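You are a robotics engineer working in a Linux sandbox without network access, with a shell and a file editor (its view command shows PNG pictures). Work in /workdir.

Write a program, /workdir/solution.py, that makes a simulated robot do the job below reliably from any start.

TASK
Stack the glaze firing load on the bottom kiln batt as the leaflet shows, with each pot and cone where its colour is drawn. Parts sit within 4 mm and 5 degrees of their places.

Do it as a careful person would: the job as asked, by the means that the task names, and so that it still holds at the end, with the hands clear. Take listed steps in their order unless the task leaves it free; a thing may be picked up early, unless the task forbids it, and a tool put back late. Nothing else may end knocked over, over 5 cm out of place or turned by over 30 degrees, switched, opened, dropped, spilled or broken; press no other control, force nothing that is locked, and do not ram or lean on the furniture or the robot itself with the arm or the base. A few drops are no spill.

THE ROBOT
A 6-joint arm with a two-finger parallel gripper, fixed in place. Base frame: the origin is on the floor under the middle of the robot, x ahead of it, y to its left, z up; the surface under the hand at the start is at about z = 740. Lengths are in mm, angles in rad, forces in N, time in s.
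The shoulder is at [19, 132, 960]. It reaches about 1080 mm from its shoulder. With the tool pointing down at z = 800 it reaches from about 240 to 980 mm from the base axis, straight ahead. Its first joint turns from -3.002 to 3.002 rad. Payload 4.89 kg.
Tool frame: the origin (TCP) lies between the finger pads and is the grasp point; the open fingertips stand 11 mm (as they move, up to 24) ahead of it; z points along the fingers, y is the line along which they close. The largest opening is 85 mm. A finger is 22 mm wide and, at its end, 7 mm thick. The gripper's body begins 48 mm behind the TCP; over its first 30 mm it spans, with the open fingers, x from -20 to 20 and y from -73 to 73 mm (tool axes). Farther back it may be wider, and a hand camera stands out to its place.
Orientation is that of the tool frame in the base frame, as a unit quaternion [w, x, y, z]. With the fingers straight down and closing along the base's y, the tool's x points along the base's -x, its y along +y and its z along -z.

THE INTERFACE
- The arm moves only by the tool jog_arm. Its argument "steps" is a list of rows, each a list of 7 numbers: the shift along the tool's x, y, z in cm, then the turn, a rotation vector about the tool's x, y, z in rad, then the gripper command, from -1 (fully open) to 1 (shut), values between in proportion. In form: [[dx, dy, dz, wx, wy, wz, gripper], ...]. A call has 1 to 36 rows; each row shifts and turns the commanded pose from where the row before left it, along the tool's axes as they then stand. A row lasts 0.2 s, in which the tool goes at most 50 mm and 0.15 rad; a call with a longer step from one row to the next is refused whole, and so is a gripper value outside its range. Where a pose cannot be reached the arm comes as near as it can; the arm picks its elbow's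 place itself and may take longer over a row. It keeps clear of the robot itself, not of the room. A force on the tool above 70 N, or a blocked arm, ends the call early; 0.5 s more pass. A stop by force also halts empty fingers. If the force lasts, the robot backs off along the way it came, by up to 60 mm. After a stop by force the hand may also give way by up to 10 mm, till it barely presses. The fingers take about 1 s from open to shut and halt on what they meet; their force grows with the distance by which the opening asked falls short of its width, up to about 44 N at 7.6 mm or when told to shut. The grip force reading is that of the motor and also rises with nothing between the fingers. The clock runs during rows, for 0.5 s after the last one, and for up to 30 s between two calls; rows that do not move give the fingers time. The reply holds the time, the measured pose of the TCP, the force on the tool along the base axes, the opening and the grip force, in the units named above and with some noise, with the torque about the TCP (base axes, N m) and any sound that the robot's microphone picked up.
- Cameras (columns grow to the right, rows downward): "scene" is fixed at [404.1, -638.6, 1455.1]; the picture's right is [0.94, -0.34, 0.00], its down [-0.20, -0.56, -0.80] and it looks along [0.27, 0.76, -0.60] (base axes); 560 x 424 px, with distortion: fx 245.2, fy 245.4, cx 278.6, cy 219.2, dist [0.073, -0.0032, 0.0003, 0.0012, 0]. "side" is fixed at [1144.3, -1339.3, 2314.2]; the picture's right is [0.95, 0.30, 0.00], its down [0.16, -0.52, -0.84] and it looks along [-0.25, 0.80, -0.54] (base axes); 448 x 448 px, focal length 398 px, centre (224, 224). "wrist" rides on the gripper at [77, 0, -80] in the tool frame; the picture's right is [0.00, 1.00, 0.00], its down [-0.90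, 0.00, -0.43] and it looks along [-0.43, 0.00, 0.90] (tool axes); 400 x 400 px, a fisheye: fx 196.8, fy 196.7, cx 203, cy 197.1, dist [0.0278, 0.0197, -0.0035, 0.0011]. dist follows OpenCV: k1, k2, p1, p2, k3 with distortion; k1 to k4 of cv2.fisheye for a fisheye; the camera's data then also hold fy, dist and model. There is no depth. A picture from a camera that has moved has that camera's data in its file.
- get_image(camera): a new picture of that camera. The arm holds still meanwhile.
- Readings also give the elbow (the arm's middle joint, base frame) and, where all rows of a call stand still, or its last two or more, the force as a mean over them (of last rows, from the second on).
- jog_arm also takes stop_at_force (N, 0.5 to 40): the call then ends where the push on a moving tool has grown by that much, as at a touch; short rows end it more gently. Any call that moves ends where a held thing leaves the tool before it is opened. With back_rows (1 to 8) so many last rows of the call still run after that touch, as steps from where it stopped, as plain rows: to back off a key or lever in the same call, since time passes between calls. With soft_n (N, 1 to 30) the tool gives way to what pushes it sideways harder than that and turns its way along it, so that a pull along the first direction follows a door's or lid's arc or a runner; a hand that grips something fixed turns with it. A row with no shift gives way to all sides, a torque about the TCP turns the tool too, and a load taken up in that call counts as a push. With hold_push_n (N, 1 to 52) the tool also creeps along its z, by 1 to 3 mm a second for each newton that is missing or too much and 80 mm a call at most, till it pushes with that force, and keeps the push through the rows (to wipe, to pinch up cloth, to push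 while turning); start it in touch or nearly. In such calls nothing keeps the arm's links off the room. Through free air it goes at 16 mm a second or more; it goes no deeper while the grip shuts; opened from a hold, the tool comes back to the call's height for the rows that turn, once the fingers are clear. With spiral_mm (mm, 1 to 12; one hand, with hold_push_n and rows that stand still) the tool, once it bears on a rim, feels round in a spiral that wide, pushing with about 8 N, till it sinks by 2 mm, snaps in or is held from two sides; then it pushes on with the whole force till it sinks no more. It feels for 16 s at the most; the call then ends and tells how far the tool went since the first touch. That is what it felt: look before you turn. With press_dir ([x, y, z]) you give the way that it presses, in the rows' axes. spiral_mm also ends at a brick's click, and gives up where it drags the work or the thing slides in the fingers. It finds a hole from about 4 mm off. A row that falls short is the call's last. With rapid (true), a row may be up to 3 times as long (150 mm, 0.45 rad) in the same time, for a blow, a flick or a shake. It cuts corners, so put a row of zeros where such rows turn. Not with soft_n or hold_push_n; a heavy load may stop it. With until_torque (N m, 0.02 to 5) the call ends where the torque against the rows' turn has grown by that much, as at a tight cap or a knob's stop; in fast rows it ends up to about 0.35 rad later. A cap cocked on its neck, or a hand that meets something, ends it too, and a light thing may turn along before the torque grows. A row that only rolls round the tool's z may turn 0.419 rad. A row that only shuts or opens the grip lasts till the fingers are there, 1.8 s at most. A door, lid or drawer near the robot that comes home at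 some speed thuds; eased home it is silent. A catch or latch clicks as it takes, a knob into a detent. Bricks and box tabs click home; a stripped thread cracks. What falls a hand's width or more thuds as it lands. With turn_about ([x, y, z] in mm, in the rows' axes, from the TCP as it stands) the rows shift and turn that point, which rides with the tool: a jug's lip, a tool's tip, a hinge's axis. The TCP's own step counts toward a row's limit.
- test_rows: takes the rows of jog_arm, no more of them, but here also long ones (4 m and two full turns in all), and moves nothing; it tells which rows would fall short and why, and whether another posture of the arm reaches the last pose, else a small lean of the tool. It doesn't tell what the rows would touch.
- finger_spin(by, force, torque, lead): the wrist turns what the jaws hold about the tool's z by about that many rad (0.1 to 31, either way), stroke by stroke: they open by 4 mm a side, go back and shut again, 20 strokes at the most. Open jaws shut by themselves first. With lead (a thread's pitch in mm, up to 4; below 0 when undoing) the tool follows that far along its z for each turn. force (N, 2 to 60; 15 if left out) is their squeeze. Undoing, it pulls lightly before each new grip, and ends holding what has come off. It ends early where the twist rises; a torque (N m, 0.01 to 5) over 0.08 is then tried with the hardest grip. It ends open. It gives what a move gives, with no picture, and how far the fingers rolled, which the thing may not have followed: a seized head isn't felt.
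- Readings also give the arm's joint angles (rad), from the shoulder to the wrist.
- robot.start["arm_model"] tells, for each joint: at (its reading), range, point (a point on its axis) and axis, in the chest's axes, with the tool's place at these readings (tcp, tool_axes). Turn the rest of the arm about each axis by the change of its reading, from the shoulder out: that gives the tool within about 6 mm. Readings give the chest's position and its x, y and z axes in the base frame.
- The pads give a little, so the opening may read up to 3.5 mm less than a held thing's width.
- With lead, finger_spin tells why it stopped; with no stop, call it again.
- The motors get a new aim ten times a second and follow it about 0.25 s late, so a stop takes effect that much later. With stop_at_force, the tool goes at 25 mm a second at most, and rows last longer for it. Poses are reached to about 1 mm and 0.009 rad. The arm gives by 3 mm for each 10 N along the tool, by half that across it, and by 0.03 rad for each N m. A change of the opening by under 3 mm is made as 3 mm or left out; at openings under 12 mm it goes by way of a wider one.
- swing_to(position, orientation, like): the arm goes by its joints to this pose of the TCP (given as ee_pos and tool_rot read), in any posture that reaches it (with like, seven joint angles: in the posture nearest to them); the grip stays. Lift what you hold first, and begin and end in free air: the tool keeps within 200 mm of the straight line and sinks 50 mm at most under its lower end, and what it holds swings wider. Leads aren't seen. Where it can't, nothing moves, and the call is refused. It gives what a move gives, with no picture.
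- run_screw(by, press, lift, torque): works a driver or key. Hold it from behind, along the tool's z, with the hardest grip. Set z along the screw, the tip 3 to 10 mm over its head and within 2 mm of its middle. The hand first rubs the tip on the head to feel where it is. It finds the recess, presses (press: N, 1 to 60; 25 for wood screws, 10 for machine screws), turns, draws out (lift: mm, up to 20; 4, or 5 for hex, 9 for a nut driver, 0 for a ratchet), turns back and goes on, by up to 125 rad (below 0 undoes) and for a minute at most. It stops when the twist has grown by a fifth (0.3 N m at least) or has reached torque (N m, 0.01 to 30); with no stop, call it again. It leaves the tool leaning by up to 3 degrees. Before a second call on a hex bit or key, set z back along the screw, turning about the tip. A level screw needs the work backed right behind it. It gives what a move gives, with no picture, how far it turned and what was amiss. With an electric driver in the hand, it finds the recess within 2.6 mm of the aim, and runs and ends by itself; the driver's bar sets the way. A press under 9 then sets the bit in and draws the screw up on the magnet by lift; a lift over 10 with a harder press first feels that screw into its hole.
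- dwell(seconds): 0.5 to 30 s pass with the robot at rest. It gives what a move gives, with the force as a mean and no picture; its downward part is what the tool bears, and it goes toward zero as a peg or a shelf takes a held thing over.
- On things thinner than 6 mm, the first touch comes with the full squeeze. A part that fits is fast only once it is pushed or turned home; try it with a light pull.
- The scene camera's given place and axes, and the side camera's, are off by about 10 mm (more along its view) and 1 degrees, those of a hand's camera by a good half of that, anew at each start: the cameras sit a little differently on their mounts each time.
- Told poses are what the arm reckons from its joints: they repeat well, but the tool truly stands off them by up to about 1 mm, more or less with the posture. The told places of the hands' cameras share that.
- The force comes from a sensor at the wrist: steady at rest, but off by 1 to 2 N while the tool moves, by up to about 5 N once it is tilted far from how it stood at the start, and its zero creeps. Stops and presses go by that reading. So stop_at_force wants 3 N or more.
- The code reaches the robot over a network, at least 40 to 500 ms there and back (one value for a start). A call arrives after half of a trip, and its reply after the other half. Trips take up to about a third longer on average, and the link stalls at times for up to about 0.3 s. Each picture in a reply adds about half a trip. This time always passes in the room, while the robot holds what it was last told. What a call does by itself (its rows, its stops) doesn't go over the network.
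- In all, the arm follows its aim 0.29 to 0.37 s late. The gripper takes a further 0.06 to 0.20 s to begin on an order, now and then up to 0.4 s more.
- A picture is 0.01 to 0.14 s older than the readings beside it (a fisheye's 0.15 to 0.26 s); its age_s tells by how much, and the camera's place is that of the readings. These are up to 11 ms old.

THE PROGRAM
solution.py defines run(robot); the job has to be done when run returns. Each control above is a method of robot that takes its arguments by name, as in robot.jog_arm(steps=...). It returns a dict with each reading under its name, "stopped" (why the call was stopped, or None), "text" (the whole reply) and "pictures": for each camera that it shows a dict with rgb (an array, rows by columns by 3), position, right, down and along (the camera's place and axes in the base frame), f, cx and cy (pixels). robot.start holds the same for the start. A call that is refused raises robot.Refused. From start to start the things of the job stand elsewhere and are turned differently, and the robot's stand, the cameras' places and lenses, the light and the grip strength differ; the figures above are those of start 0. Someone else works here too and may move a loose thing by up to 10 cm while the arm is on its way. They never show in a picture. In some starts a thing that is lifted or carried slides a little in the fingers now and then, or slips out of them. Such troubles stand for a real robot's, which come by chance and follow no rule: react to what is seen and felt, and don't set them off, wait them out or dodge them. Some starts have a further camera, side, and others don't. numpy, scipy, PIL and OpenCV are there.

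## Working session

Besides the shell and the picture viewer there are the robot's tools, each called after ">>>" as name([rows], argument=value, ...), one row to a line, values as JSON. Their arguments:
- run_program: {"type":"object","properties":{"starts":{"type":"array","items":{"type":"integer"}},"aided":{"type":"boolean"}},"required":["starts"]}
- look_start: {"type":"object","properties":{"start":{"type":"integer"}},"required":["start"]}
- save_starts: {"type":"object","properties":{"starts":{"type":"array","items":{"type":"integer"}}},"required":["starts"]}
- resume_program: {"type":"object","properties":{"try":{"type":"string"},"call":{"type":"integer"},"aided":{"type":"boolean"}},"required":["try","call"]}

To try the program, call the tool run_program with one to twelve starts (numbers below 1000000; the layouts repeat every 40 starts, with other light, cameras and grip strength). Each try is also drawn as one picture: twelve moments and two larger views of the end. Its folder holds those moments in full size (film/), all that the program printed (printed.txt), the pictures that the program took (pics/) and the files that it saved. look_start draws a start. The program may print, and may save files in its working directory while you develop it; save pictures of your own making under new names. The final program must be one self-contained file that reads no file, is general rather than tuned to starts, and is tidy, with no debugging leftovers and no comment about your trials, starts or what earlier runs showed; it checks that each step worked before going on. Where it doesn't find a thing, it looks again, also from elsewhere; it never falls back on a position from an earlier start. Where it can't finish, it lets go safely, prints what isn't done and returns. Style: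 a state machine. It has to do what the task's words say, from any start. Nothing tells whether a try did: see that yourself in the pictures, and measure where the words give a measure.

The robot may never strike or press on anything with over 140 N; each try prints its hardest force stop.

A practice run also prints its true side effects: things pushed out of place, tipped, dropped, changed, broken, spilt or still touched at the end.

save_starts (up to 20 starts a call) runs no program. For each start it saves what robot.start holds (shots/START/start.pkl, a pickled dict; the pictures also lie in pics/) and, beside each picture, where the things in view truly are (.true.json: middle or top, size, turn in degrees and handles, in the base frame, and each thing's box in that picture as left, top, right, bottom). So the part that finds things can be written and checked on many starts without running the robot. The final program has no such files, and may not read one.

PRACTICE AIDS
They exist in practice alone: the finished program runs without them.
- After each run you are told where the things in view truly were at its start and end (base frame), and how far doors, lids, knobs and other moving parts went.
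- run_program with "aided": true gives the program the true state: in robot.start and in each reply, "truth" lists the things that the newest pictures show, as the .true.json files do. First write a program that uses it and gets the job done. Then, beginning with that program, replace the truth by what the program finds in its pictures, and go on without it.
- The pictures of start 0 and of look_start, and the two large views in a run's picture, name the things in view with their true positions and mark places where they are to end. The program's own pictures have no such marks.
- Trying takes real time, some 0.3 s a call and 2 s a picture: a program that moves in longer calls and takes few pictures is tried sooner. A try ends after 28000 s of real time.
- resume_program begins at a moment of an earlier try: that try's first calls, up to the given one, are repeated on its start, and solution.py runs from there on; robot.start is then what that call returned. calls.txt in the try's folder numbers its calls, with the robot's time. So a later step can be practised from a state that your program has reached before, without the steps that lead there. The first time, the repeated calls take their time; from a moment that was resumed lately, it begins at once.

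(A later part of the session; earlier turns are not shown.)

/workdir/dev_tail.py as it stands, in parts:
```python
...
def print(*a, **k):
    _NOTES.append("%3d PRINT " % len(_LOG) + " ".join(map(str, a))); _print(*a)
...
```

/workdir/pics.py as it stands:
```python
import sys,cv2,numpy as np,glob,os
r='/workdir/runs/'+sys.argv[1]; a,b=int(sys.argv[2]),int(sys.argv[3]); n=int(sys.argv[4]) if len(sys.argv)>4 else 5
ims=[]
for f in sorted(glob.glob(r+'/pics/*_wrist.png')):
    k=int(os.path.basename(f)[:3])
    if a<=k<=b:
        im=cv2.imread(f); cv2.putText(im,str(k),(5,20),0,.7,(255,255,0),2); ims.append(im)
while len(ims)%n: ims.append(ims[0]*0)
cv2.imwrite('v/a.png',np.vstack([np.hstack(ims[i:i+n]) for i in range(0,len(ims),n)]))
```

View /workdir/v/b.png

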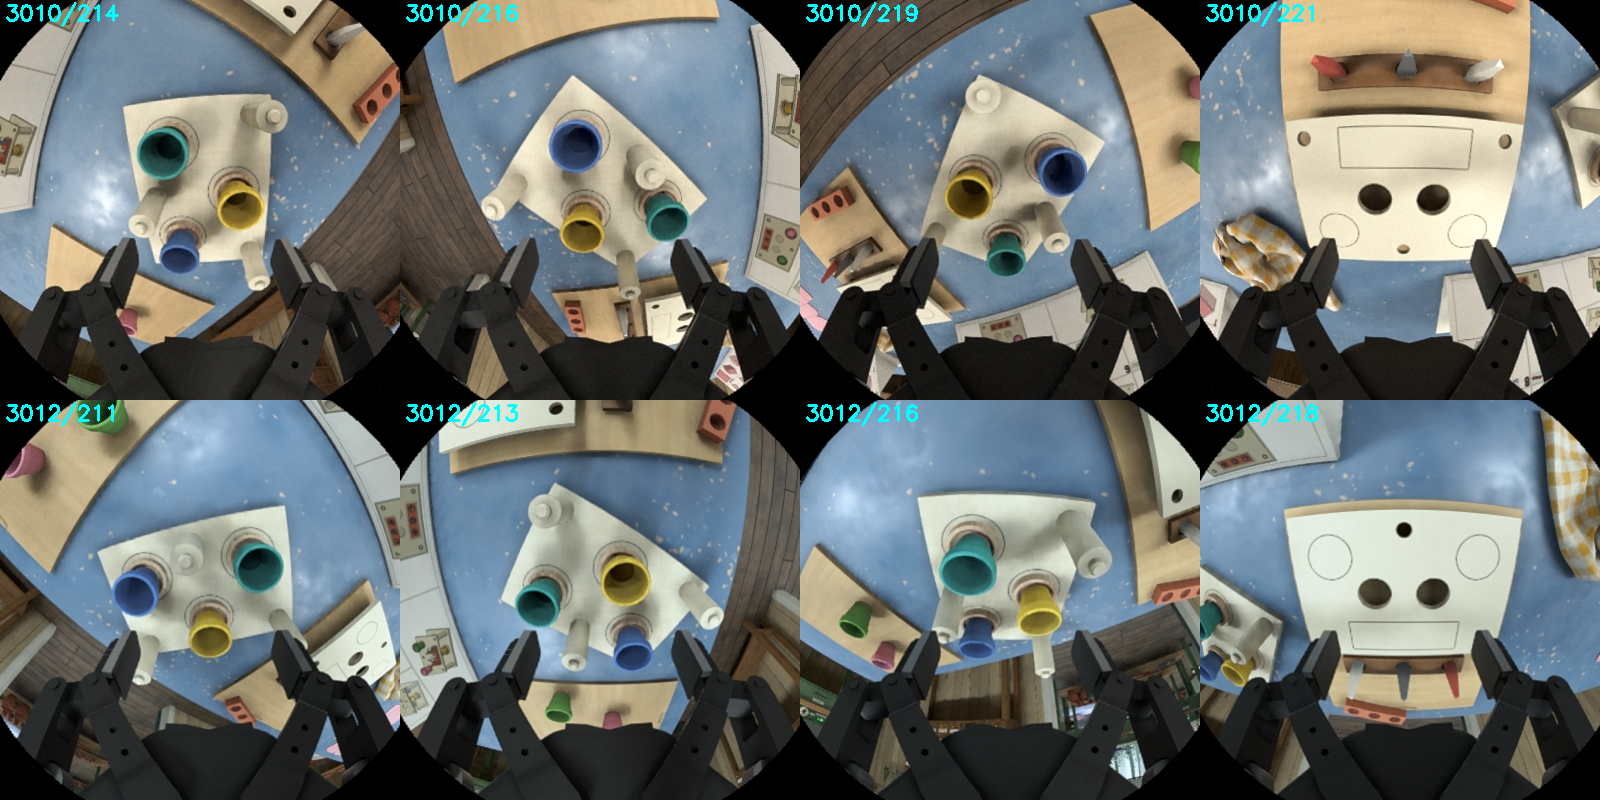

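View /workdir/v/a.png

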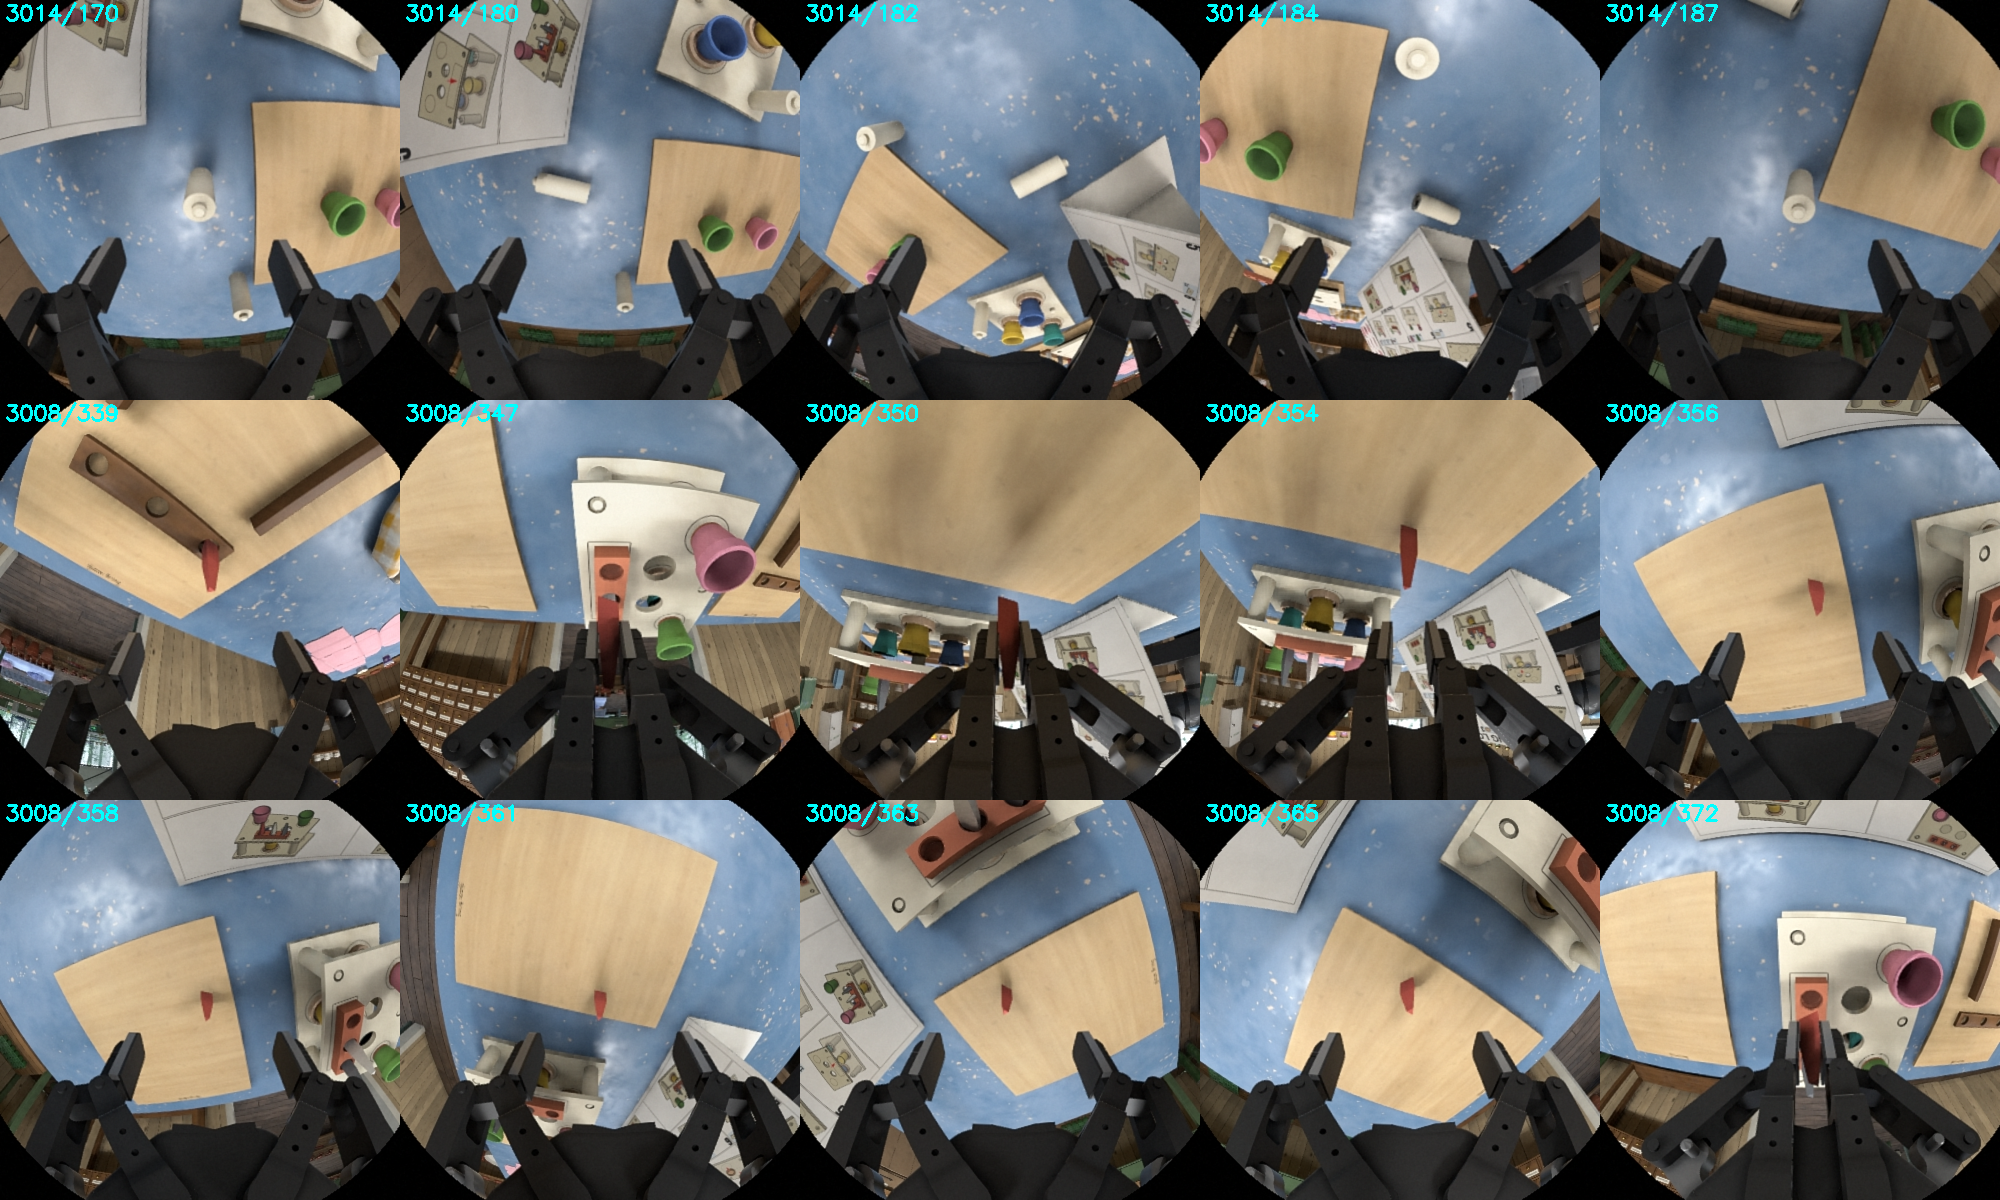

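>>> run_program(starts=[3016,3017,3023,3024,3030,3033,3037,3039], aided=false)

```text
start 3016: the program ran to its end; ended at 778 s after 326 calls; force stops 0; side effects: none; picture: runs/032_start3016/film.png
truly, at the start (base frame, mm): bottom kiln batt middle [842.0, 53.0, 750.0], turned -97.0 degrees; kiln prop middle [494.0, -350.0, 776.0], turned 96.0 degrees; round setter middle [915.0, -337.0, 754.0], turned 157.0 degrees; kiln prop middle [667.0, -186.0, 785.0], turned 173.0 degrees; round setter middle [920.0, -225.0, 754.0], turned -145.0 degrees; kiln prop middle [648.0, -73.0, 776.0], turned 18.0 degrees; round setter middle [906.0, -142.0, 754.0], turned 90.0 degrees; blue thumb pot middle [825.0, -142.0, 771.0], turned 90.0 degrees; yellow thumb pot middle [744.0, -318.0, 771.0], turned 90.0 degrees; teal thumb pot middle [838.0, -286.0, 771.0], turned 85.0 degrees; pink thumb pot middle [774.0, -214.0, 771.0], turned -120.0 degrees; green thumb pot middle [744.0, -142.0, 771.0], turned 90.0 degrees; perforated shelf middle [707.0, 359.0, 773.0], turned 86.0 degrees; cone holder middle [922.0, 436.0, 757.0], turned 21.0 degrees; red firing cone middle [828.0, 411.0, 779.0], turned 86.0 degrees; white firing cone middle [820.0, 291.0, 779.0], turned 86.0 degrees
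truly, at the end (base frame, mm): bottom kiln batt middle [842.0, 53.0, 750.0], turned -97.0 degrees; kiln prop middle [795.0, 148.0, 788.0], turned 152.0 degrees; round setter middle [881.0, 108.0, 757.0], turned -179.0 degrees; kiln prop middle [900.0, 46.0, 788.0], turned -138.0 degrees; round setter middle [806.0, 58.0, 757.0], turned -128.0 degrees; kiln prop middle [774.0, -27.0, 788.0], turned 30.0 degrees; round setter middle [866.0, -10.0, 757.0], turned 103.0 degrees; blue thumb pot middle [881.0, 109.0, 779.0], turned 103.0 degrees; yellow thumb pot middle [806.0, 58.0, 779.0], turned 112.0 degrees; teal thumb pot middle [867.0, -10.0, 779.0], turned 102.0 degrees; pink thumb pot middle [886.0, 114.0, 848.0], turned -90.0 degrees; green thumb pot middle [870.0, -17.0, 848.0], turned 101.0 degrees; perforated shelf middle [842.0, 54.0, 822.0], turned -97.0 degrees; cone holder middle [794.0, 59.0, 834.0], turned 82.0 degrees; red firing cone middle [799.0, 93.0, 860.0], turned 22.0 degrees; white firing cone middle [795.0, 58.0, 860.0], turned 22.0 degrees
pick: stopped in row 4: the held thing left the tool; the commanded pose is now the measured one
The load is stacked.

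start 3017: the program ran to its end; ended at 755 s after 340 calls; force stops 0; side effects: none; picture: runs/032_start3017/film.png
truly, at the start (base frame, mm): bottom kiln batt middle [768.0, 143.0, 750.0], turned -118.0 degrees; kiln prop middle [496.0, -245.0, 776.0], turned 134.0 degrees; round setter middle [906.0, -218.0, 754.0], turned 90.0 degrees; kiln prop middle [715.0, -157.0, 785.0], turned 66.0 degrees; round setter middle [906.0, -130.0, 754.0], turned 90.0 degrees; kiln prop middle [663.0, -42.0, 785.0], turned 90.0 degrees; round setter middle [906.0, -42.0, 754.0], turned 90.0 degrees; blue thumb pot middle [825.0, -42.0, 771.0], turned 90.0 degrees; yellow thumb pot middle [744.0, -218.0, 771.0], turned 90.0 degrees; teal thumb pot middle [830.0, -196.0, 771.0], turned 7.0 degrees; pink thumb pot middle [825.0, -130.0, 771.0], turned 90.0 degrees; green thumb pot middle [754.0, -61.0, 771.0], turned -101.0 degrees; perforated shelf middle [739.0, 431.0, 773.0], turned 87.0 degrees; cone holder middle [942.0, 369.0, 757.0], turned 29.0 degrees; red firing cone middle [860.0, 485.0, 779.0], turned 87.0 degrees; white firing cone middle [853.0, 365.0, 779.0], turned 87.0 degrees
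truly, at the end (base frame, mm): bottom kiln batt middle [768.0, 143.0, 750.0], turned -118.0 degrees; kiln prop middle [758.0, 248.0, 788.0], turned -173.0 degrees; round setter middle [736.0, 161.0, 757.0], turned 117.0 degrees; kiln prop middle [820.0, 116.0, 788.0], turned 94.0 degrees; round setter middle [823.0, 181.0, 757.0], turned 115.0 degrees; kiln prop middle [675.0, 93.0, 788.0], turned 102.0 degrees; round setter middle [768.0, 76.0, 757.0], turned 97.0 degrees; blue thumb pot middle [825.0, 182.0, 779.0], turned 111.0 degrees; yellow thumb pot middle [737.0, 161.0, 779.0], turned 121.0 degrees; teal thumb pot middle [769.0, 76.0, 779.0], turned 27.0 degrees; pink thumb pot middle [831.0, 185.0, 848.0], turned 113.0 degrees; green thumb pot middle [769.0, 68.0, 848.0], turned -90.0 degrees; perforated shelf middle [768.0, 144.0, 822.0], turned -118.0 degrees; cone holder middle [725.0, 166.0, 834.0], turned 62.0 degrees; red firing cone middle [739.0, 200.0, 860.0], turned -117.0 degrees; white firing cone middle [727.0, 167.0, 860.0], turned 123.0 degrees
pick: the fingers shut to 39 mm on the pot
The load is stacked.

start 3023: the program ran to its end; ended at 805 s after 343 calls; force stops 0; side effects: none; picture: runs/032_start3023/film.png
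truly, at the start (base frame, mm): bottom kiln batt middle [855.0, 128.0, 750.0], turned 162.0 degrees; kiln prop middle [633.0, -294.0, 776.0], turned 169.0 degrees; round setter middle [999.0, -249.0, 754.0], turned -72.0 degrees; kiln prop middle [703.0, -206.0, 785.0], turned 23.0 degrees; round setter middle [781.0, -168.0, 754.0], turned -160.0 degrees; kiln prop middle [707.0, -27.0, 776.0], turned 101.0 degrees; round setter middle [863.0, -173.0, 754.0], turned -58.0 degrees; blue thumb pot middle [980.0, -94.0, 771.0], turned 176.0 degrees; yellow thumb pot middle [793.0, -268.0, 771.0], turned 90.0 degrees; teal thumb pot middle [924.0, -267.0, 771.0], turned 16.0 degrees; pink thumb pot middle [940.0, -163.0, 771.0], turned -11.0 degrees; green thumb pot middle [803.0, -92.0, 771.0], turned -53.0 degrees; perforated shelf middle [757.0, 396.0, 773.0], turned 85.0 degrees; cone holder middle [966.0, 426.0, 757.0], turned 53.0 degrees; red firing cone middle [879.0, 447.0, 779.0], turned 85.0 degrees; white firing cone middle [869.0, 327.0, 779.0], turned 85.0 degrees
truly, at the end (base frame, mm): bottom kiln batt middle [855.0, 128.0, 750.0], turned 162.0 degrees; kiln prop middle [957.0, 155.0, 788.0], turned -150.0 degrees; round setter middle [866.0, 160.0, 757.0], turned -31.0 degrees; kiln prop middle [790.0, 209.0, 788.0], turned 61.0 degrees; round setter middle [788.0, 116.0, 757.0], turned -131.0 degrees; kiln prop middle [837.0, 72.0, 788.0], turned 105.0 degrees; round setter middle [902.0, 78.0, 757.0], turned -37.0 degrees; blue thumb pot middle [902.0, 77.0, 779.0], turned 179.0 degrees; yellow thumb pot middle [867.0, 162.0, 779.0], turned 115.0 degrees; teal thumb pot middle [788.0, 115.0, 779.0], turned 39.0 degrees; pink thumb pot middle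 [907.0, 72.0, 848.0], turned 3.0 degrees; green thumb pot middle [782.0, 113.0, 848.0], turned -32.0 degrees; perforated shelf middle [855.0, 126.0, 822.0], turned 162.0 degrees; cone holder middle [870.0, 173.0, 834.0], turned 162.0 degrees; red firing cone middle [905.0, 160.0, 860.0], turned 44.0 degrees; white firing cone middle [871.0, 170.0, 860.0], turned 42.0 degrees
The load is stacked.

start 3024: the program ran to its end; ended at 742 s after 310 calls; force stops 0; side effects: none; picture: runs/032_start3024/film.png
truly, at the start (base frame, mm): bottom kiln batt middle [757.0, -18.0, 750.0], turned -164.0 degrees; kiln prop middle [583.0, -370.0, 776.0], turned -78.0 degrees; round setter middle [906.0, -368.0, 754.0], turned 90.0 degrees; kiln prop middle [592.0, -320.0, 776.0], turned 114.0 degrees; round setter middle [953.0, -280.0, 754.0], turned -159.0 degrees; kiln prop middle [663.0, -192.0, 785.0], turned 90.0 degrees; round setter middle [856.0, -199.0, 754.0], turned -12.0 degrees; blue thumb pot middle [764.0, -282.0, 771.0], turned 173.0 degrees; yellow thumb pot middle [744.0, -368.0, 771.0], turned 90.0 degrees; teal thumb pot middle [809.0, -377.0, 771.0], turned -95.0 degrees; pink thumb pot middle [860.0, -305.0, 771.0], turned 176.0 degrees; green thumb pot middle [787.0, -183.0, 771.0], turned -98.0 degrees; perforated shelf middle [723.0, 289.0, 773.0], turned 87.0 degrees; cone holder middle [929.0, 363.0, 757.0], turned 131.0 degrees; red firing cone middle [843.0, 342.0, 779.0], turned 87.0 degrees; white firing cone middle [836.0, 222.0, 779.0], turned 87.0 degrees
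truly, at the end (base frame, mm): bottom kiln batt middle [757.0, -18.0, 750.0], turned -164.0 degrees; kiln prop middle [827.0, 61.0, 788.0], turned -35.0 degrees; round setter middle [748.0, 17.0, 757.0], turned 113.0 degrees; kiln prop middle [657.0, 14.0, 788.0], turned 142.0 degrees; round setter middle [709.0, -66.0, 757.0], turned -59.0 degrees; kiln prop middle [773.0, -74.0, 788.0], turned 102.0 degrees; round setter middle [824.0, -33.0, 757.0], turned 1.0 degrees; blue thumb pot middle [824.0, -34.0, 779.0], turned -171.0 degrees; yellow thumb pot middle [749.0, 17.0, 779.0], turned 111.0 degrees; teal thumb pot middle [708.0, -64.0, 779.0], turned -72.0 degrees; pink thumb pot middle [832.0, -35.0, 848.0], turned -173.0 degrees; green thumb pot middle [705.0, -70.0, 848.0], turned -98.0 degrees; perforated shelf middle [758.0, -19.0, 822.0], turned -164.0 degrees; cone holder middle [744.0, 27.0, 834.0], turned 16.0 degrees; red firing cone middle [776.0, 35.0, 860.0], turned -44.0 degrees; white firing cone middle [747.0, 26.0, 860.0], turned 76.0 degrees
The load is stacked.

start 3030: the program ran to its end; ended at 757 s after 299 calls; force stops 0; side effects: none; picture: runs/032_start3030/film.png
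truly, at the start (base frame, mm): bottom kiln batt middle [837.0, 72.0, 750.0], turned -84.0 degrees; kiln prop middle [684.0, -328.0, 785.0], turned -110.0 degrees; round setter middle [933.0, -335.0, 754.0], turned -99.0 degrees; kiln prop middle [496.0, -209.0, 776.0], turned -166.0 degrees; round setter middle [912.0, -236.0, 754.0], turned 85.0 degrees; kiln prop middle [670.0, -93.0, 785.0], turned -3.0 degrees; round setter middle [914.0, -118.0, 754.0], turned -52.0 degrees; blue thumb pot middle [839.0, -142.0, 771.0], turned 85.0 degrees; yellow thumb pot middle [736.0, -209.0, 771.0], turned 19.0 degrees; teal thumb pot middle [754.0, -317.0, 771.0], turned 1.0 degrees; pink thumb pot middle [807.0, -209.0, 771.0], turned 100.0 degrees; green thumb pot middle [823.0, -310.0, 771.0], turned -94.0 degrees; perforated shelf middle [715.0, 330.0, 773.0], turned 90.0 degrees; cone holder middle [934.0, 309.0, 757.0], turned -146.0 degrees; red firing cone middle [832.0, 390.0, 779.0], turned 90.0 degrees; white firing cone middle [832.0, 270.0, 779.0], turned 90.0 degrees
truly, at the end (base frame, mm): bottom kiln batt middle [837.0, 72.0, 750.0], turned -84.0 degrees; kiln prop middle [894.0, 78.0, 788.0], turned -83.0 degrees; round setter middle [862.0, 136.0, 757.0], turned -69.0 degrees; kiln prop middle [770.0, 154.0, 788.0], turned -118.0 degrees; round setter middle [801.0, 68.0, 757.0], turned 109.0 degrees; kiln prop middle [788.0, -21.0, 788.0], turned 0.0 degrees; round setter middle [874.0, 16.0, 757.0], turned -48.0 degrees; blue thumb pot middle [863.0, 136.0, 779.0], turned 105.0 degrees; yellow thumb pot middle [801.0, 70.0, 779.0], turned 44.0 degrees; teal thumb pot middle [875.0, 17.0, 779.0], turned 21.0 degrees; pink thumb pot middle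 [866.0, 142.0, 848.0], turned 126.0 degrees; green thumb pot middle [879.0, 12.0, 848.0], turned -73.0 degrees; perforated shelf middle [837.0, 73.0, 822.0], turned -84.0 degrees; cone holder middle [790.0, 68.0, 834.0], turned -83.0 degrees; red firing cone middle [786.0, 103.0, 860.0], turned 36.0 degrees; white firing cone middle [791.0, 67.0, 860.0], turned 36.0 degrees
The load is stacked.

start 3033: the program ran to its end; ended at 884 s after 316 calls; force stops 0; side effects: none; picture: runs/032_start3033/film.png
truly, at the start (base frame, mm): bottom kiln batt middle [752.0, 52.0, 750.0], turned 140.0 degrees; kiln prop middle [682.0, -334.0, 785.0], turned -13.0 degrees; round setter middle [952.0, -304.0, 754.0], turned 79.0 degrees; kiln prop middle [591.0, -262.0, 753.0], turned -85.0 degrees; round setter middle [920.0, -208.0, 754.0], turned 61.0 degrees; kiln prop middle [662.0, -142.0, 785.0], turned 90.0 degrees; round setter middle [892.0, -127.0, 754.0], turned -109.0 degrees; blue thumb pot middle [756.0, -160.0, 771.0], turned -121.0 degrees; yellow thumb pot middle [743.0, -318.0, 771.0], turned 90.0 degrees; teal thumb pot middle [827.0, -353.0, 771.0], turned 94.0 degrees; pink thumb pot middle [799.0, -236.0, 771.0], turned 97.0 degrees; green thumb pot middle [726.0, -228.0, 771.0], turned -94.0 degrees; perforated shelf middle [715.0, 330.0, 773.0], turned 90.0 degrees; cone holder middle [928.0, 403.0, 757.0], turned -121.0 degrees; red firing cone middle [832.0, 390.0, 779.0], turned 90.0 degrees; white firing cone middle [832.0, 270.0, 779.0], turned 90.0 degrees
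truly, at the end (base frame, mm): bottom kiln batt middle [752.0, 52.0, 750.0], turned 140.0 degrees; kiln prop middle [857.0, 39.0, 788.0], turned 15.0 degrees; round setter middle [686.0, 65.0, 757.0], turned 172.0 degrees; kiln prop middle [722.0, 152.0, 788.0], turned 31.0 degrees; round setter middle [776.0, 79.0, 757.0], turned 83.0 degrees; kiln prop middle [715.0, 7.0, 788.0], turned 77.0 degrees; round setter middle [777.0, -12.0, 757.0], turned -104.0 degrees; blue thumb pot middle [778.0, -13.0, 779.0], turned -106.0 degrees; yellow thumb pot middle [776.0, 79.0, 779.0], turned 114.0 degrees; teal thumb pot middle [686.0, 65.0, 779.0], turned 119.0 degrees; pink thumb pot middle [780.0, -20.0, 848.0], turned 113.0 degrees; green thumb pot middle [679.0, 65.0, 848.0], turned -72.0 degrees; perforated shelf middle [752.0, 50.0, 822.0], turned 140.0 degrees; cone holder middle [782.0, 88.0, 834.0], turned -40.0 degrees; red firing cone middle [807.0, 65.0, 860.0], turned -100.0 degrees; white firing cone middle [783.0, 85.0, 860.0], turned 20.0 degrees
The load is stacked.

start 3037: the program ran to its end; ended at 766 s after 311 calls; force stops 0; side effects: none; picture: runs/032_start3037/film.png
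truly, at the start (base frame, mm): bottom kiln batt middle [901.0, 101.0, 750.0], turned -1.0 degrees; kiln prop middle [723.0, -289.0, 785.0], turned 93.0 degrees; round setter middle [992.0, -289.0, 754.0], turned -73.0 degrees; kiln prop middle [539.0, -162.0, 776.0], turned -134.0 degrees; round setter middle [978.0, -149.0, 754.0], turned -17.0 degrees; kiln prop middle [692.0, -40.0, 776.0], turned 10.0 degrees; round setter middle [984.0, -63.0, 754.0], turned 10.0 degrees; blue thumb pot middle [870.0, -131.0, 771.0], turned -169.0 degrees; yellow thumb pot middle [800.0, -172.0, 771.0], turned -78.0 degrees; teal thumb pot middle [853.0, -283.0, 771.0], turned 84.0 degrees; pink thumb pot middle [880.0, -192.0, 771.0], turned 93.0 degrees; green thumb pot middle [789.0, -83.0, 771.0], turned -130.0 degrees; perforated shelf middle [756.0, 341.0, 773.0], turned 87.0 degrees; cone holder middle [980.0, 332.0, 757.0], turned 8.0 degrees; red firing cone middle [876.0, 395.0, 779.0], turned 87.0 degrees; white firing cone middle [871.0, 276.0, 779.0], turned 87.0 degrees
truly, at the end (base frame, mm): bottom kiln batt middle [901.0, 101.0, 750.0], turned -1.0 degrees; kiln prop middle [988.0, 43.0, 788.0], turned 122.0 degrees; round setter middle [842.0, 134.0, 757.0], turned -1.0 degrees; kiln prop middle [902.0, 159.0, 788.0], turned 143.0 degrees; round setter middle [961.0, 133.0, 757.0], turned -7.0 degrees; kiln prop middle [813.0, 45.0, 788.0], turned 22.0 degrees; round setter middle [901.0, 66.0, 757.0], turned 23.0 degrees; yellow thumb pot middle [901.0, 65.0, 779.0], turned -60.0 degrees; pink thumb pot middle [837.0, 140.0, 848.0], turned 120.0 degrees; green thumb pot middle [968.0, 137.0, 848.0], turned -135.0 degrees; perforated shelf middle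 [901.0, 102.0, 822.0], turned -1.0 degrees; cone holder middle [900.0, 55.0, 834.0], turned -1.0 degrees; red firing cone middle [862.0, 57.0, 860.0], turned -120.0 degrees; white firing cone middle [902.0, 57.0, 860.0], turned 119.0 degrees; grey firing cone middle [937.0, 56.0, 860.0], turned 119.0 degrees; ware board middle [845.0, -194.0, 744.0], turned 93.0 degrees
carry: the cone can't be set down in this grip
The load is stacked.

start 3039: the program ran to its end; ended at 710 s after 295 calls; force stops 0; side effects: none; picture: runs/032_start3039/film.png
truly, at the start (base frame, mm): bottom kiln batt middle [800.0, 104.0, 750.0], turned 173.0 degrees; kiln prop middle [534.0, -275.0, 776.0], turned -107.0 degrees; round setter middle [947.0, -283.0, 754.0], turned 165.0 degrees; kiln prop middle [688.0, -253.0, 785.0], turned 99.0 degrees; round setter middle [924.0, -183.0, 754.0], turned 91.0 degrees; kiln prop middle [639.0, 51.0, 776.0], turned -161.0 degrees; round setter middle [948.0, -80.0, 754.0], turned 8.0 degrees; blue thumb pot middle [762.0, -189.0, 771.0], turned -94.0 degrees; yellow thumb pot middle [846.0, -117.0, 771.0], turned -103.0 degrees; teal thumb pot middle [845.0, -272.0, 771.0], turned 91.0 degrees; pink thumb pot middle [757.0, -94.0, 771.0], turned -70.0 degrees; green thumb pot middle [774.0, -286.0, 771.0], turned -139.0 degrees; perforated shelf middle [731.0, 380.0, 773.0], turned 83.0 degrees; cone holder middle [923.0, 332.0, 757.0], turned 161.0 degrees; red firing cone middle [854.0, 426.0, 779.0], turned 83.0 degrees; white firing cone middle [840.0, 307.0, 779.0], turned 83.0 degrees
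truly, at the end (base frame, mm): bottom kiln batt middle [800.0, 104.0, 750.0], turned 173.0 degrees; kiln prop middle [895.0, 151.0, 788.0], turned -55.0 degrees; round setter middle [805.0, 140.0, 757.0], turned -171.0 degrees; kiln prop middle [793.0, 47.0, 788.0], turned 113.0 degrees; round setter middle [737.0, 81.0, 757.0], turned 100.0 degrees; kiln prop middle [720.0, 173.0, 788.0], turned -143.0 degrees; round setter middle [856.0, 64.0, 757.0], turned 20.0 degrees; blue thumb pot middle [856.0, 66.0, 779.0], turned -79.0 degrees; yellow thumb pot middle [805.0, 140.0, 779.0], turned -91.0 degrees; teal thumb pot middle [737.0, 80.0, 779.0], turned 112.0 degrees; pink thumb pot middle [861.0, 60.0, 848.0], turned -49.0 degrees; green thumb pot middle [731.0, 78.0, 848.0], turned -114.0 degrees; perforated shelf middle [801.0, 105.0, 822.0], turned 173.0 degrees; cone holder middle [807.0, 152.0, 834.0], turned -7.0 degrees; red firing cone middle [844.0, 147.0, 860.0], turned 53.0 degrees; white firing cone middle [809.0, 151.0, 860.0], turned 53.0 degrees
The load is stacked.
```

```bash
cd /workdir; export OMP_NUM_THREADS=1 OPENBLAS_NUM_THREADS=1; md5sum solution.py runs/032_start3039/solution.py; cat > end032.txt <<'E'
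3016 : bottom kiln batt middle [842.0, 53.0, 750.0], turned -97.0 degrees; kiln prop middle [795.0, 148.0, 788.0], turned 152.0 degrees; round setter middle [881.0, 108.0, 757.0], turned -179.0 degrees; kiln prop middle [900.0, 46.0, 788.0], turned -138.0 degrees; round setter middle [806.0, 58.0, 757.0], turned -128.0 degrees; kiln prop middle [774.0, -27.0, 788.0], turned 30.0 degrees; round setter middle [866.0, -10.0, 757.0], turned 103.0 degrees; blue thumb pot middle [881.0, 109.0, 779.0], turned 103.0 degrees; yellow thumb pot middle [806.0, 58.0, 779.0], turned 112.0 degrees; teal thumb pot middle [867.0, -10.0, 779.0], turned 102.0 degrees; pink thumb pot middle [886.0, 114.0, 848.0], turned -90.0 degrees; green thumb pot middle [870.0, -17.0, 848.0], turned 101.0 degrees; perforated shelf middle [842.0, 54.0, 822.0], turned -97.0 degrees; cone holder middle [794.0, 59.0, 834.0], turned 82.0 degrees; red firing cone middle [799.0, 93.0, 860.0], turned 22.0 degrees; white firing cone middle [795.0, 58.0, 860.0], turned 22.0 degrees
3017 : bottom kiln batt middle [768.0, 143.0, 750.0], turned -118.0 degrees; kiln prop middle [758.0, 248.0, 788.0], turned -173.0 degrees; round setter middle [736.0, 161.0, 757.0], turned 117.0 degrees; kiln prop middle [820.0, 116.0, 788.0], turned 94.0 degrees; round setter middle [823.0, 181.0, 757.0], turned 115.0 degrees; kiln prop middle [675.0, 93.0, 788.0], turned 102.0 degrees; round setter middle [768.0, 76.0, 757.0], turned 97.0 degrees; blue thumb pot middle [825.0, 182.0, 779.0], turned 111.0 degrees; yellow thumb pot middle [737.0, 161.0, 779.0], turned 121.0 degrees; teal thumb pot middle [769.0, 76.0, 779.0], turned 27.0 degrees; pink thumb pot middle [831.0, 185.0, 848.0], turned 113.0 degrees; green thumb pot middle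 [769.0, 68.0, 848.0], turned -90.0 degrees; perforated shelf middle [768.0, 144.0, 822.0], turned -118.0 degrees; cone holder middle [725.0, 166.0, 834.0], turned 62.0 degrees; red firing cone middle [739.0, 200.0, 860.0], turned -117.0 degrees; white firing cone middle [727.0, 167.0, 860.0], turned 123.0 degrees
3023 : bottom kiln batt middle [855.0, 128.0, 750.0], turned 162.0 degrees; kiln prop middle [957.0, 155.0, 788.0], turned -150.0 degrees; round setter middle [866.0, 160.0, 757.0], turned -31.0 degrees; kiln prop middle [790.0, 209.0, 788.0], turned 61.0 degrees; round setter middle [788.0, 116.0, 757.0], turned -131.0 degrees; kiln prop middle [837.0, 72.0, 788.0], turned 105.0 degrees; round setter middle [902.0, 78.0, 757.0], turned -37.0 degrees; blue thumb pot middle [902.0, 77.0, 779.0], turned 179.0 degrees; yellow thumb pot middle [867.0, 162.0, 779.0], turned 115.0 degrees; teal thumb pot middle [788.0, 115.0, 779.0], turned 39.0 degrees; pink thumb pot middle [907.0, 72.0, 848.0], turned 3.0 degrees; green thumb pot middle [782.0, 113.0, 848.0], turned -32.0 degrees; perforated shelf middle [855.0, 126.0, 822.0], turned 162.0 degrees; cone holder middle [870.0, 173.0, 834.0], turned 162.0 degrees; red firing cone middle [905.0, 160.0, 860.0], turned 44.0 degrees; white firing cone middle [871.0, 170.0, 860.0], turned 42.0 degrees
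3024 : bottom kiln batt middle [757.0, -18.0, 750.0], turned -164.0 degrees; kiln prop middle [827.0, 61.0, 788.0], turned -35.0 degrees; round setter middle [748.0, 17.0, 757.0], turned 113.0 degrees; kiln prop middle [657.0, 14.0, 788.0], turned 142.0 degrees; round setter middle [709.0, -66.0, 757.0], turned -59.0 degrees; kiln prop middle [773.0, -74.0, 788.0], turned 102.0 degrees; round setter middle [824.0, -33.0, 757.0], turned 1.0 degrees; blue thumb pot middle [824.0, -34.0, 779.0], turned -171.0 degrees; yellow thumb pot middle [749.0, 17.0, 779.0], turned 111.0 degrees; teal thumb pot middle [708.0, -64.0, 779.0], turned -72.0 degrees; pink thumb pot middle [832.0, -35.0, 848.0], turned -173.0 degrees; green thumb pot middle [705.0, -70.0, 848.0], turned -98.0 degrees; perforated shelf middle [758.0, -19.0, 822.0], turned -164.0 degrees; cone holder middle [744.0, 27.0, 834.0], turned 16.0 degrees; red firing cone middle [776.0, 35.0, 860.0], turned -44.0 degrees; white firing cone middle [747.0, 26.0, 860.0], turned 76.0 degrees
3030 : bottom kiln batt middle [837.0, 72.0, 750.0], turned -84.0 degrees; kiln prop middle [894.0, 78.0, 788.0], turned -83.0 degrees; round setter middle [862.0, 136.0, 757.0], turned -69.0 degrees; kiln prop middle [770.0, 154.0, 788.0], turned -118.0 degrees; round setter middle [801.0, 68.0, 757.0], turned 109.0 degrees; kiln prop middle [788.0, -21.0, 788.0], turned 0.0 degrees; round setter middle [874.0, 16.0, 757.0], turned -48.0 degrees; blue thumb pot middle [863.0, 136.0, 779.0], turned 105.0 degrees; yellow thumb pot middle [801.0, 70.0, 779.0], turned 44.0 degrees; teal thumb pot middle [875.0, 17.0, 779.0], turned 21.0 degrees; pink thumb pot middle [866.0, 142.0, 848.0], turned 126.0 degrees; green thumb pot middle [879.0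, 12.0, 848.0], turned -73.0 degrees; perforated shelf middle [837.0, 73.0, 822.0], turned -84.0 degrees; cone holder middle [790.0, 68.0, 834.0], turned -83.0 degrees; red firing cone middle [786.0, 103.0, 860.0], turned 36.0 degrees; white firing cone middle [791.0, 67.0, 860.0], turned 36.0 degrees
3033 : bottom kiln batt middle [752.0, 52.0, 750.0], turned 140.0 degrees; kiln prop middle [857.0, 39.0, 788.0], turned 15.0 degrees; round setter middle [686.0, 65.0, 757.0], turned 172.0 degrees; kiln prop middle [722.0, 152.0, 788.0], turned 31.0 degrees; round setter middle [776.0, 79.0, 757.0], turned 83.0 degrees; kiln prop middle [715.0, 7.0, 788.0], turned 77.0 degrees; round setter middle [777.0, -12.0, 757.0], turned -104.0 degrees; blue thumb pot middle [778.0, -13.0, 779.0], turned -106.0 degrees; yellow thumb pot middle [776.0, 79.0, 779.0], turned 114.0 degrees; teal thumb pot middle [686.0, 65.0, 779.0], turned 119.0 degrees; pink thumb pot middle [780.0, -20.0, 848.0], turned 113.0 degrees; green thumb pot middle [679.0, 65.0, 848.0], turned -72.0 degrees; perforated shelf middle [752.0, 50.0, 822.0], turned 140.0 degrees; cone holder middle [782.0, 88.0, 834.0], turned -40.0 degrees; red firing cone middle [807.0, 65.0, 860.0], turned -100.0 degrees; white firing cone middle [783.0, 85.0, 860.0], turned 20.0 degrees
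3037 : bottom kiln batt middle [901.0, 101.0, 750.0], turned -1.0 degrees; kiln prop middle [988.0, 43.0, 788.0], turned 122.0 degrees; round setter middle [842.0, 134.0, 757.0], turned -1.0 degrees; kiln prop middle [902.0, 159.0, 788.0], turned 143.0 degrees; round setter middle [961.0, 133.0, 757.0], turned -7.0 degrees; kiln prop middle [813.0, 45.0, 788.0], turned 22.0 degrees; round setter middle [901.0, 66.0, 757.0], turned 23.0 degrees; yellow thumb pot middle [901.0, 65.0, 779.0], turned -60.0 degrees; pink thumb pot middle [837.0, 140.0, 848.0], turned 120.0 degrees; green thumb pot middle [968.0, 137.0, 848.0], turned -135.0 degrees; perforated shelf middle [901.0, 102.0, 822.0], turned -1.0 degrees; cone holder middle [900.0, 55.0, 834.0], turned -1.0 degrees; red firing cone middle [862.0, 57.0, 860.0], turned -120.0 degrees; white firing cone middle [902.0, 57.0, 860.0], turned 119.0 degrees; grey firing cone middle [937.0, 56.0, 860.0], turned 119.0 degrees
3039 : bottom kiln batt middle [800.0, 104.0, 750.0], turned 173.0 degrees; kiln prop middle [895.0, 151.0, 788.0], turned -55.0 degrees; round setter middle [805.0, 140.0, 757.0], turned -171.0 degrees; kiln prop middle [793.0, 47.0, 788.0], turned 113.0 degrees; round setter middle [737.0, 81.0, 757.0], turned 100.0 degrees; kiln prop middle [720.0, 173.0, 788.0], turned -143.0 degrees; round setter middle [856.0, 64.0, 757.0], turned 20.0 degrees; blue thumb pot middle [856.0, 66.0, 779.0], turned -79.0 degrees; yellow thumb pot middle [805.0, 140.0, 779.0], turned -91.0 degrees; teal thumb pot middle [737.0, 80.0, 779.0], turned 112.0 degrees; pink thumb pot middle [861.0, 60.0, 848.0], turned -49.0 degrees; green thumb pot middle [731.0, 78.0, 848.0], turned -114.0 degrees; perforated shelf middle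 [801.0, 105.0, 822.0], turned 173.0 degrees; cone holder middle [807.0, 152.0, 834.0], turned -7.0 degrees; red firing cone middle [844.0, 147.0, 860.0], turned 53.0 degrees; white firing cone middle [809.0, 151.0, 860.0], turned 53.0 degrees
E
python t_end.py end032.txt
python - <<'E'
import glob,cv2,numpy as np,os
tiles=[]
for r in sorted(glob.glob('runs/032_*')):
    fs=sorted(glob.glob(r+'/pics/*_wrist.png')); ks=[int(os.path.basename(f)[:3]) for f in fs]
    im=cv2.resize(cv2.imread(fs[-6])[60:320,70:330],(320,320),interpolation=cv2.INTER_CUBIC); cv2.putText(im,r[-4:],(5,25),0,0.8,(0,0,255),2); tiles.append(im)
    if r[-4:] in('3016','3017','3037'): print(r[-4:],ks[24:])
cv2.imwrite('v/a.png',np.vstack([np.hstack(tiles[:4]),np.hstack(tiles[4:])]))
E
```

```text
0d934b7ad83501d726ab2de6fa316567  solution.py
0d934b7ad83501d726ab2de6fa316567  runs/032_start3039/solution.py
3016 15 worst (1.3, 'white') dz 0 turn (1, 'white') tilt 0
3017 15 worst (2.2, 'red') dz 0 turn (1, 'white') tilt 0
3023 15 worst (2.2, 'setter') dz 0 turn (2, 'red') tilt 0
3024 15 worst (2.0, 'yellow') dz 0 turn (0, 'yellow') tilt 0
3030 15 worst (2.2, 'red') dz 0 turn (1, 'holder') tilt 0
3033 15 worst (2.1, 'pink') dz 0 turn (0, 'yellow') tilt 0
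3037 14 worst (2.9, 'white') dz 0 turn (1, 'red') tilt 0
3039 15 worst (1.9, 'green') dz 0 turn (0, 'yellow') tilt 0
3016 [69, 74, 77, 85, 90, 93, 101, 106, 108, 116, 121, 123, 131, 136, 138, 146, 151, 153, 161, 163, 168, 170, 178, 180, 185, 187, 195, 197, 203, 205, 208, 210, 214, 221, 223, 228, 230, 237, 242, 244, 251, 256, 258, 267, 270, 272, 274, 282, 286, 288, 295, 298, 305, 307, 312, 316, 323, 325, 332, 335, 342, 344, 357, 359, 361, 363, 365, 367, 369]
3017 [70, 75, 78, 86, 91, 93, 101, 106, 108, 116, 121, 123, 131, 136, 138, 146, 150, 153, 160, 162, 170, 172, 180, 182, 187, 189, 197, 199, 207, 209, 211, 213, 216, 223, 225, 230, 232, 240, 244, 246, 254, 256, 258, 260, 268, 272, 274, 281, 286, 288, 295, 297, 305, 307, 315, 317, 324, 326, 334, 336, 341, 347, 349, 351, 353, 356, 358, 360, 362, 370, 372, 374, 377, 379, 381, 383]
3037 [71, 76, 79, 87, 92, 94, 103, 107, 110, 118, 122, 125, 133, 137, 140, 147, 152, 154, 162, 164, 171, 173, 181, 183, 188, 190, 198, 200, 205, 207, 210, 213, 215, 223, 225, 230, 233, 240, 244, 247, 254, 258, 260, 268, 272, 275, 282, 284, 288, 291, 298, 300, 304, 307, 314, 317, 321, 324, 331, 333, 340, 342, 345, 347, 349, 351, 353]
```

View /workdir/v/a.png

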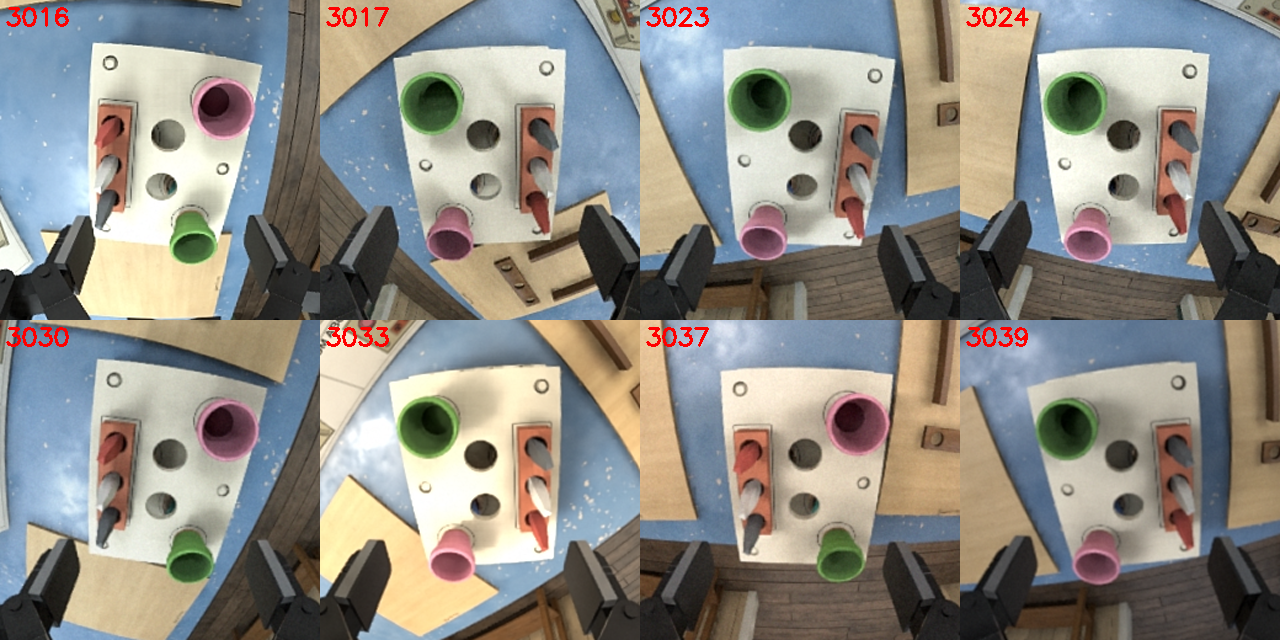

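```bash
cd /workdir && md5sum solution.py final_030.py && python pics.py 032_start3037 207 215 4 && cp v/a.png v/chk3037.png && python pics.py 032_start3016 258 274 5 && cp v/a.png v/chk3016.png; ls -la v/chk30*.png
```

```text
0d934b7ad83501d726ab2de6fa316567  solution.py
0d934b7ad83501d726ab2de6fa316567  final_030.py
-rw-r--r-- 1 agent agent 1251119 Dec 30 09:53 v/chk3016.png
-rw-r--r-- 1 agent agent 1094192 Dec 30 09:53 v/chk3037.png
```

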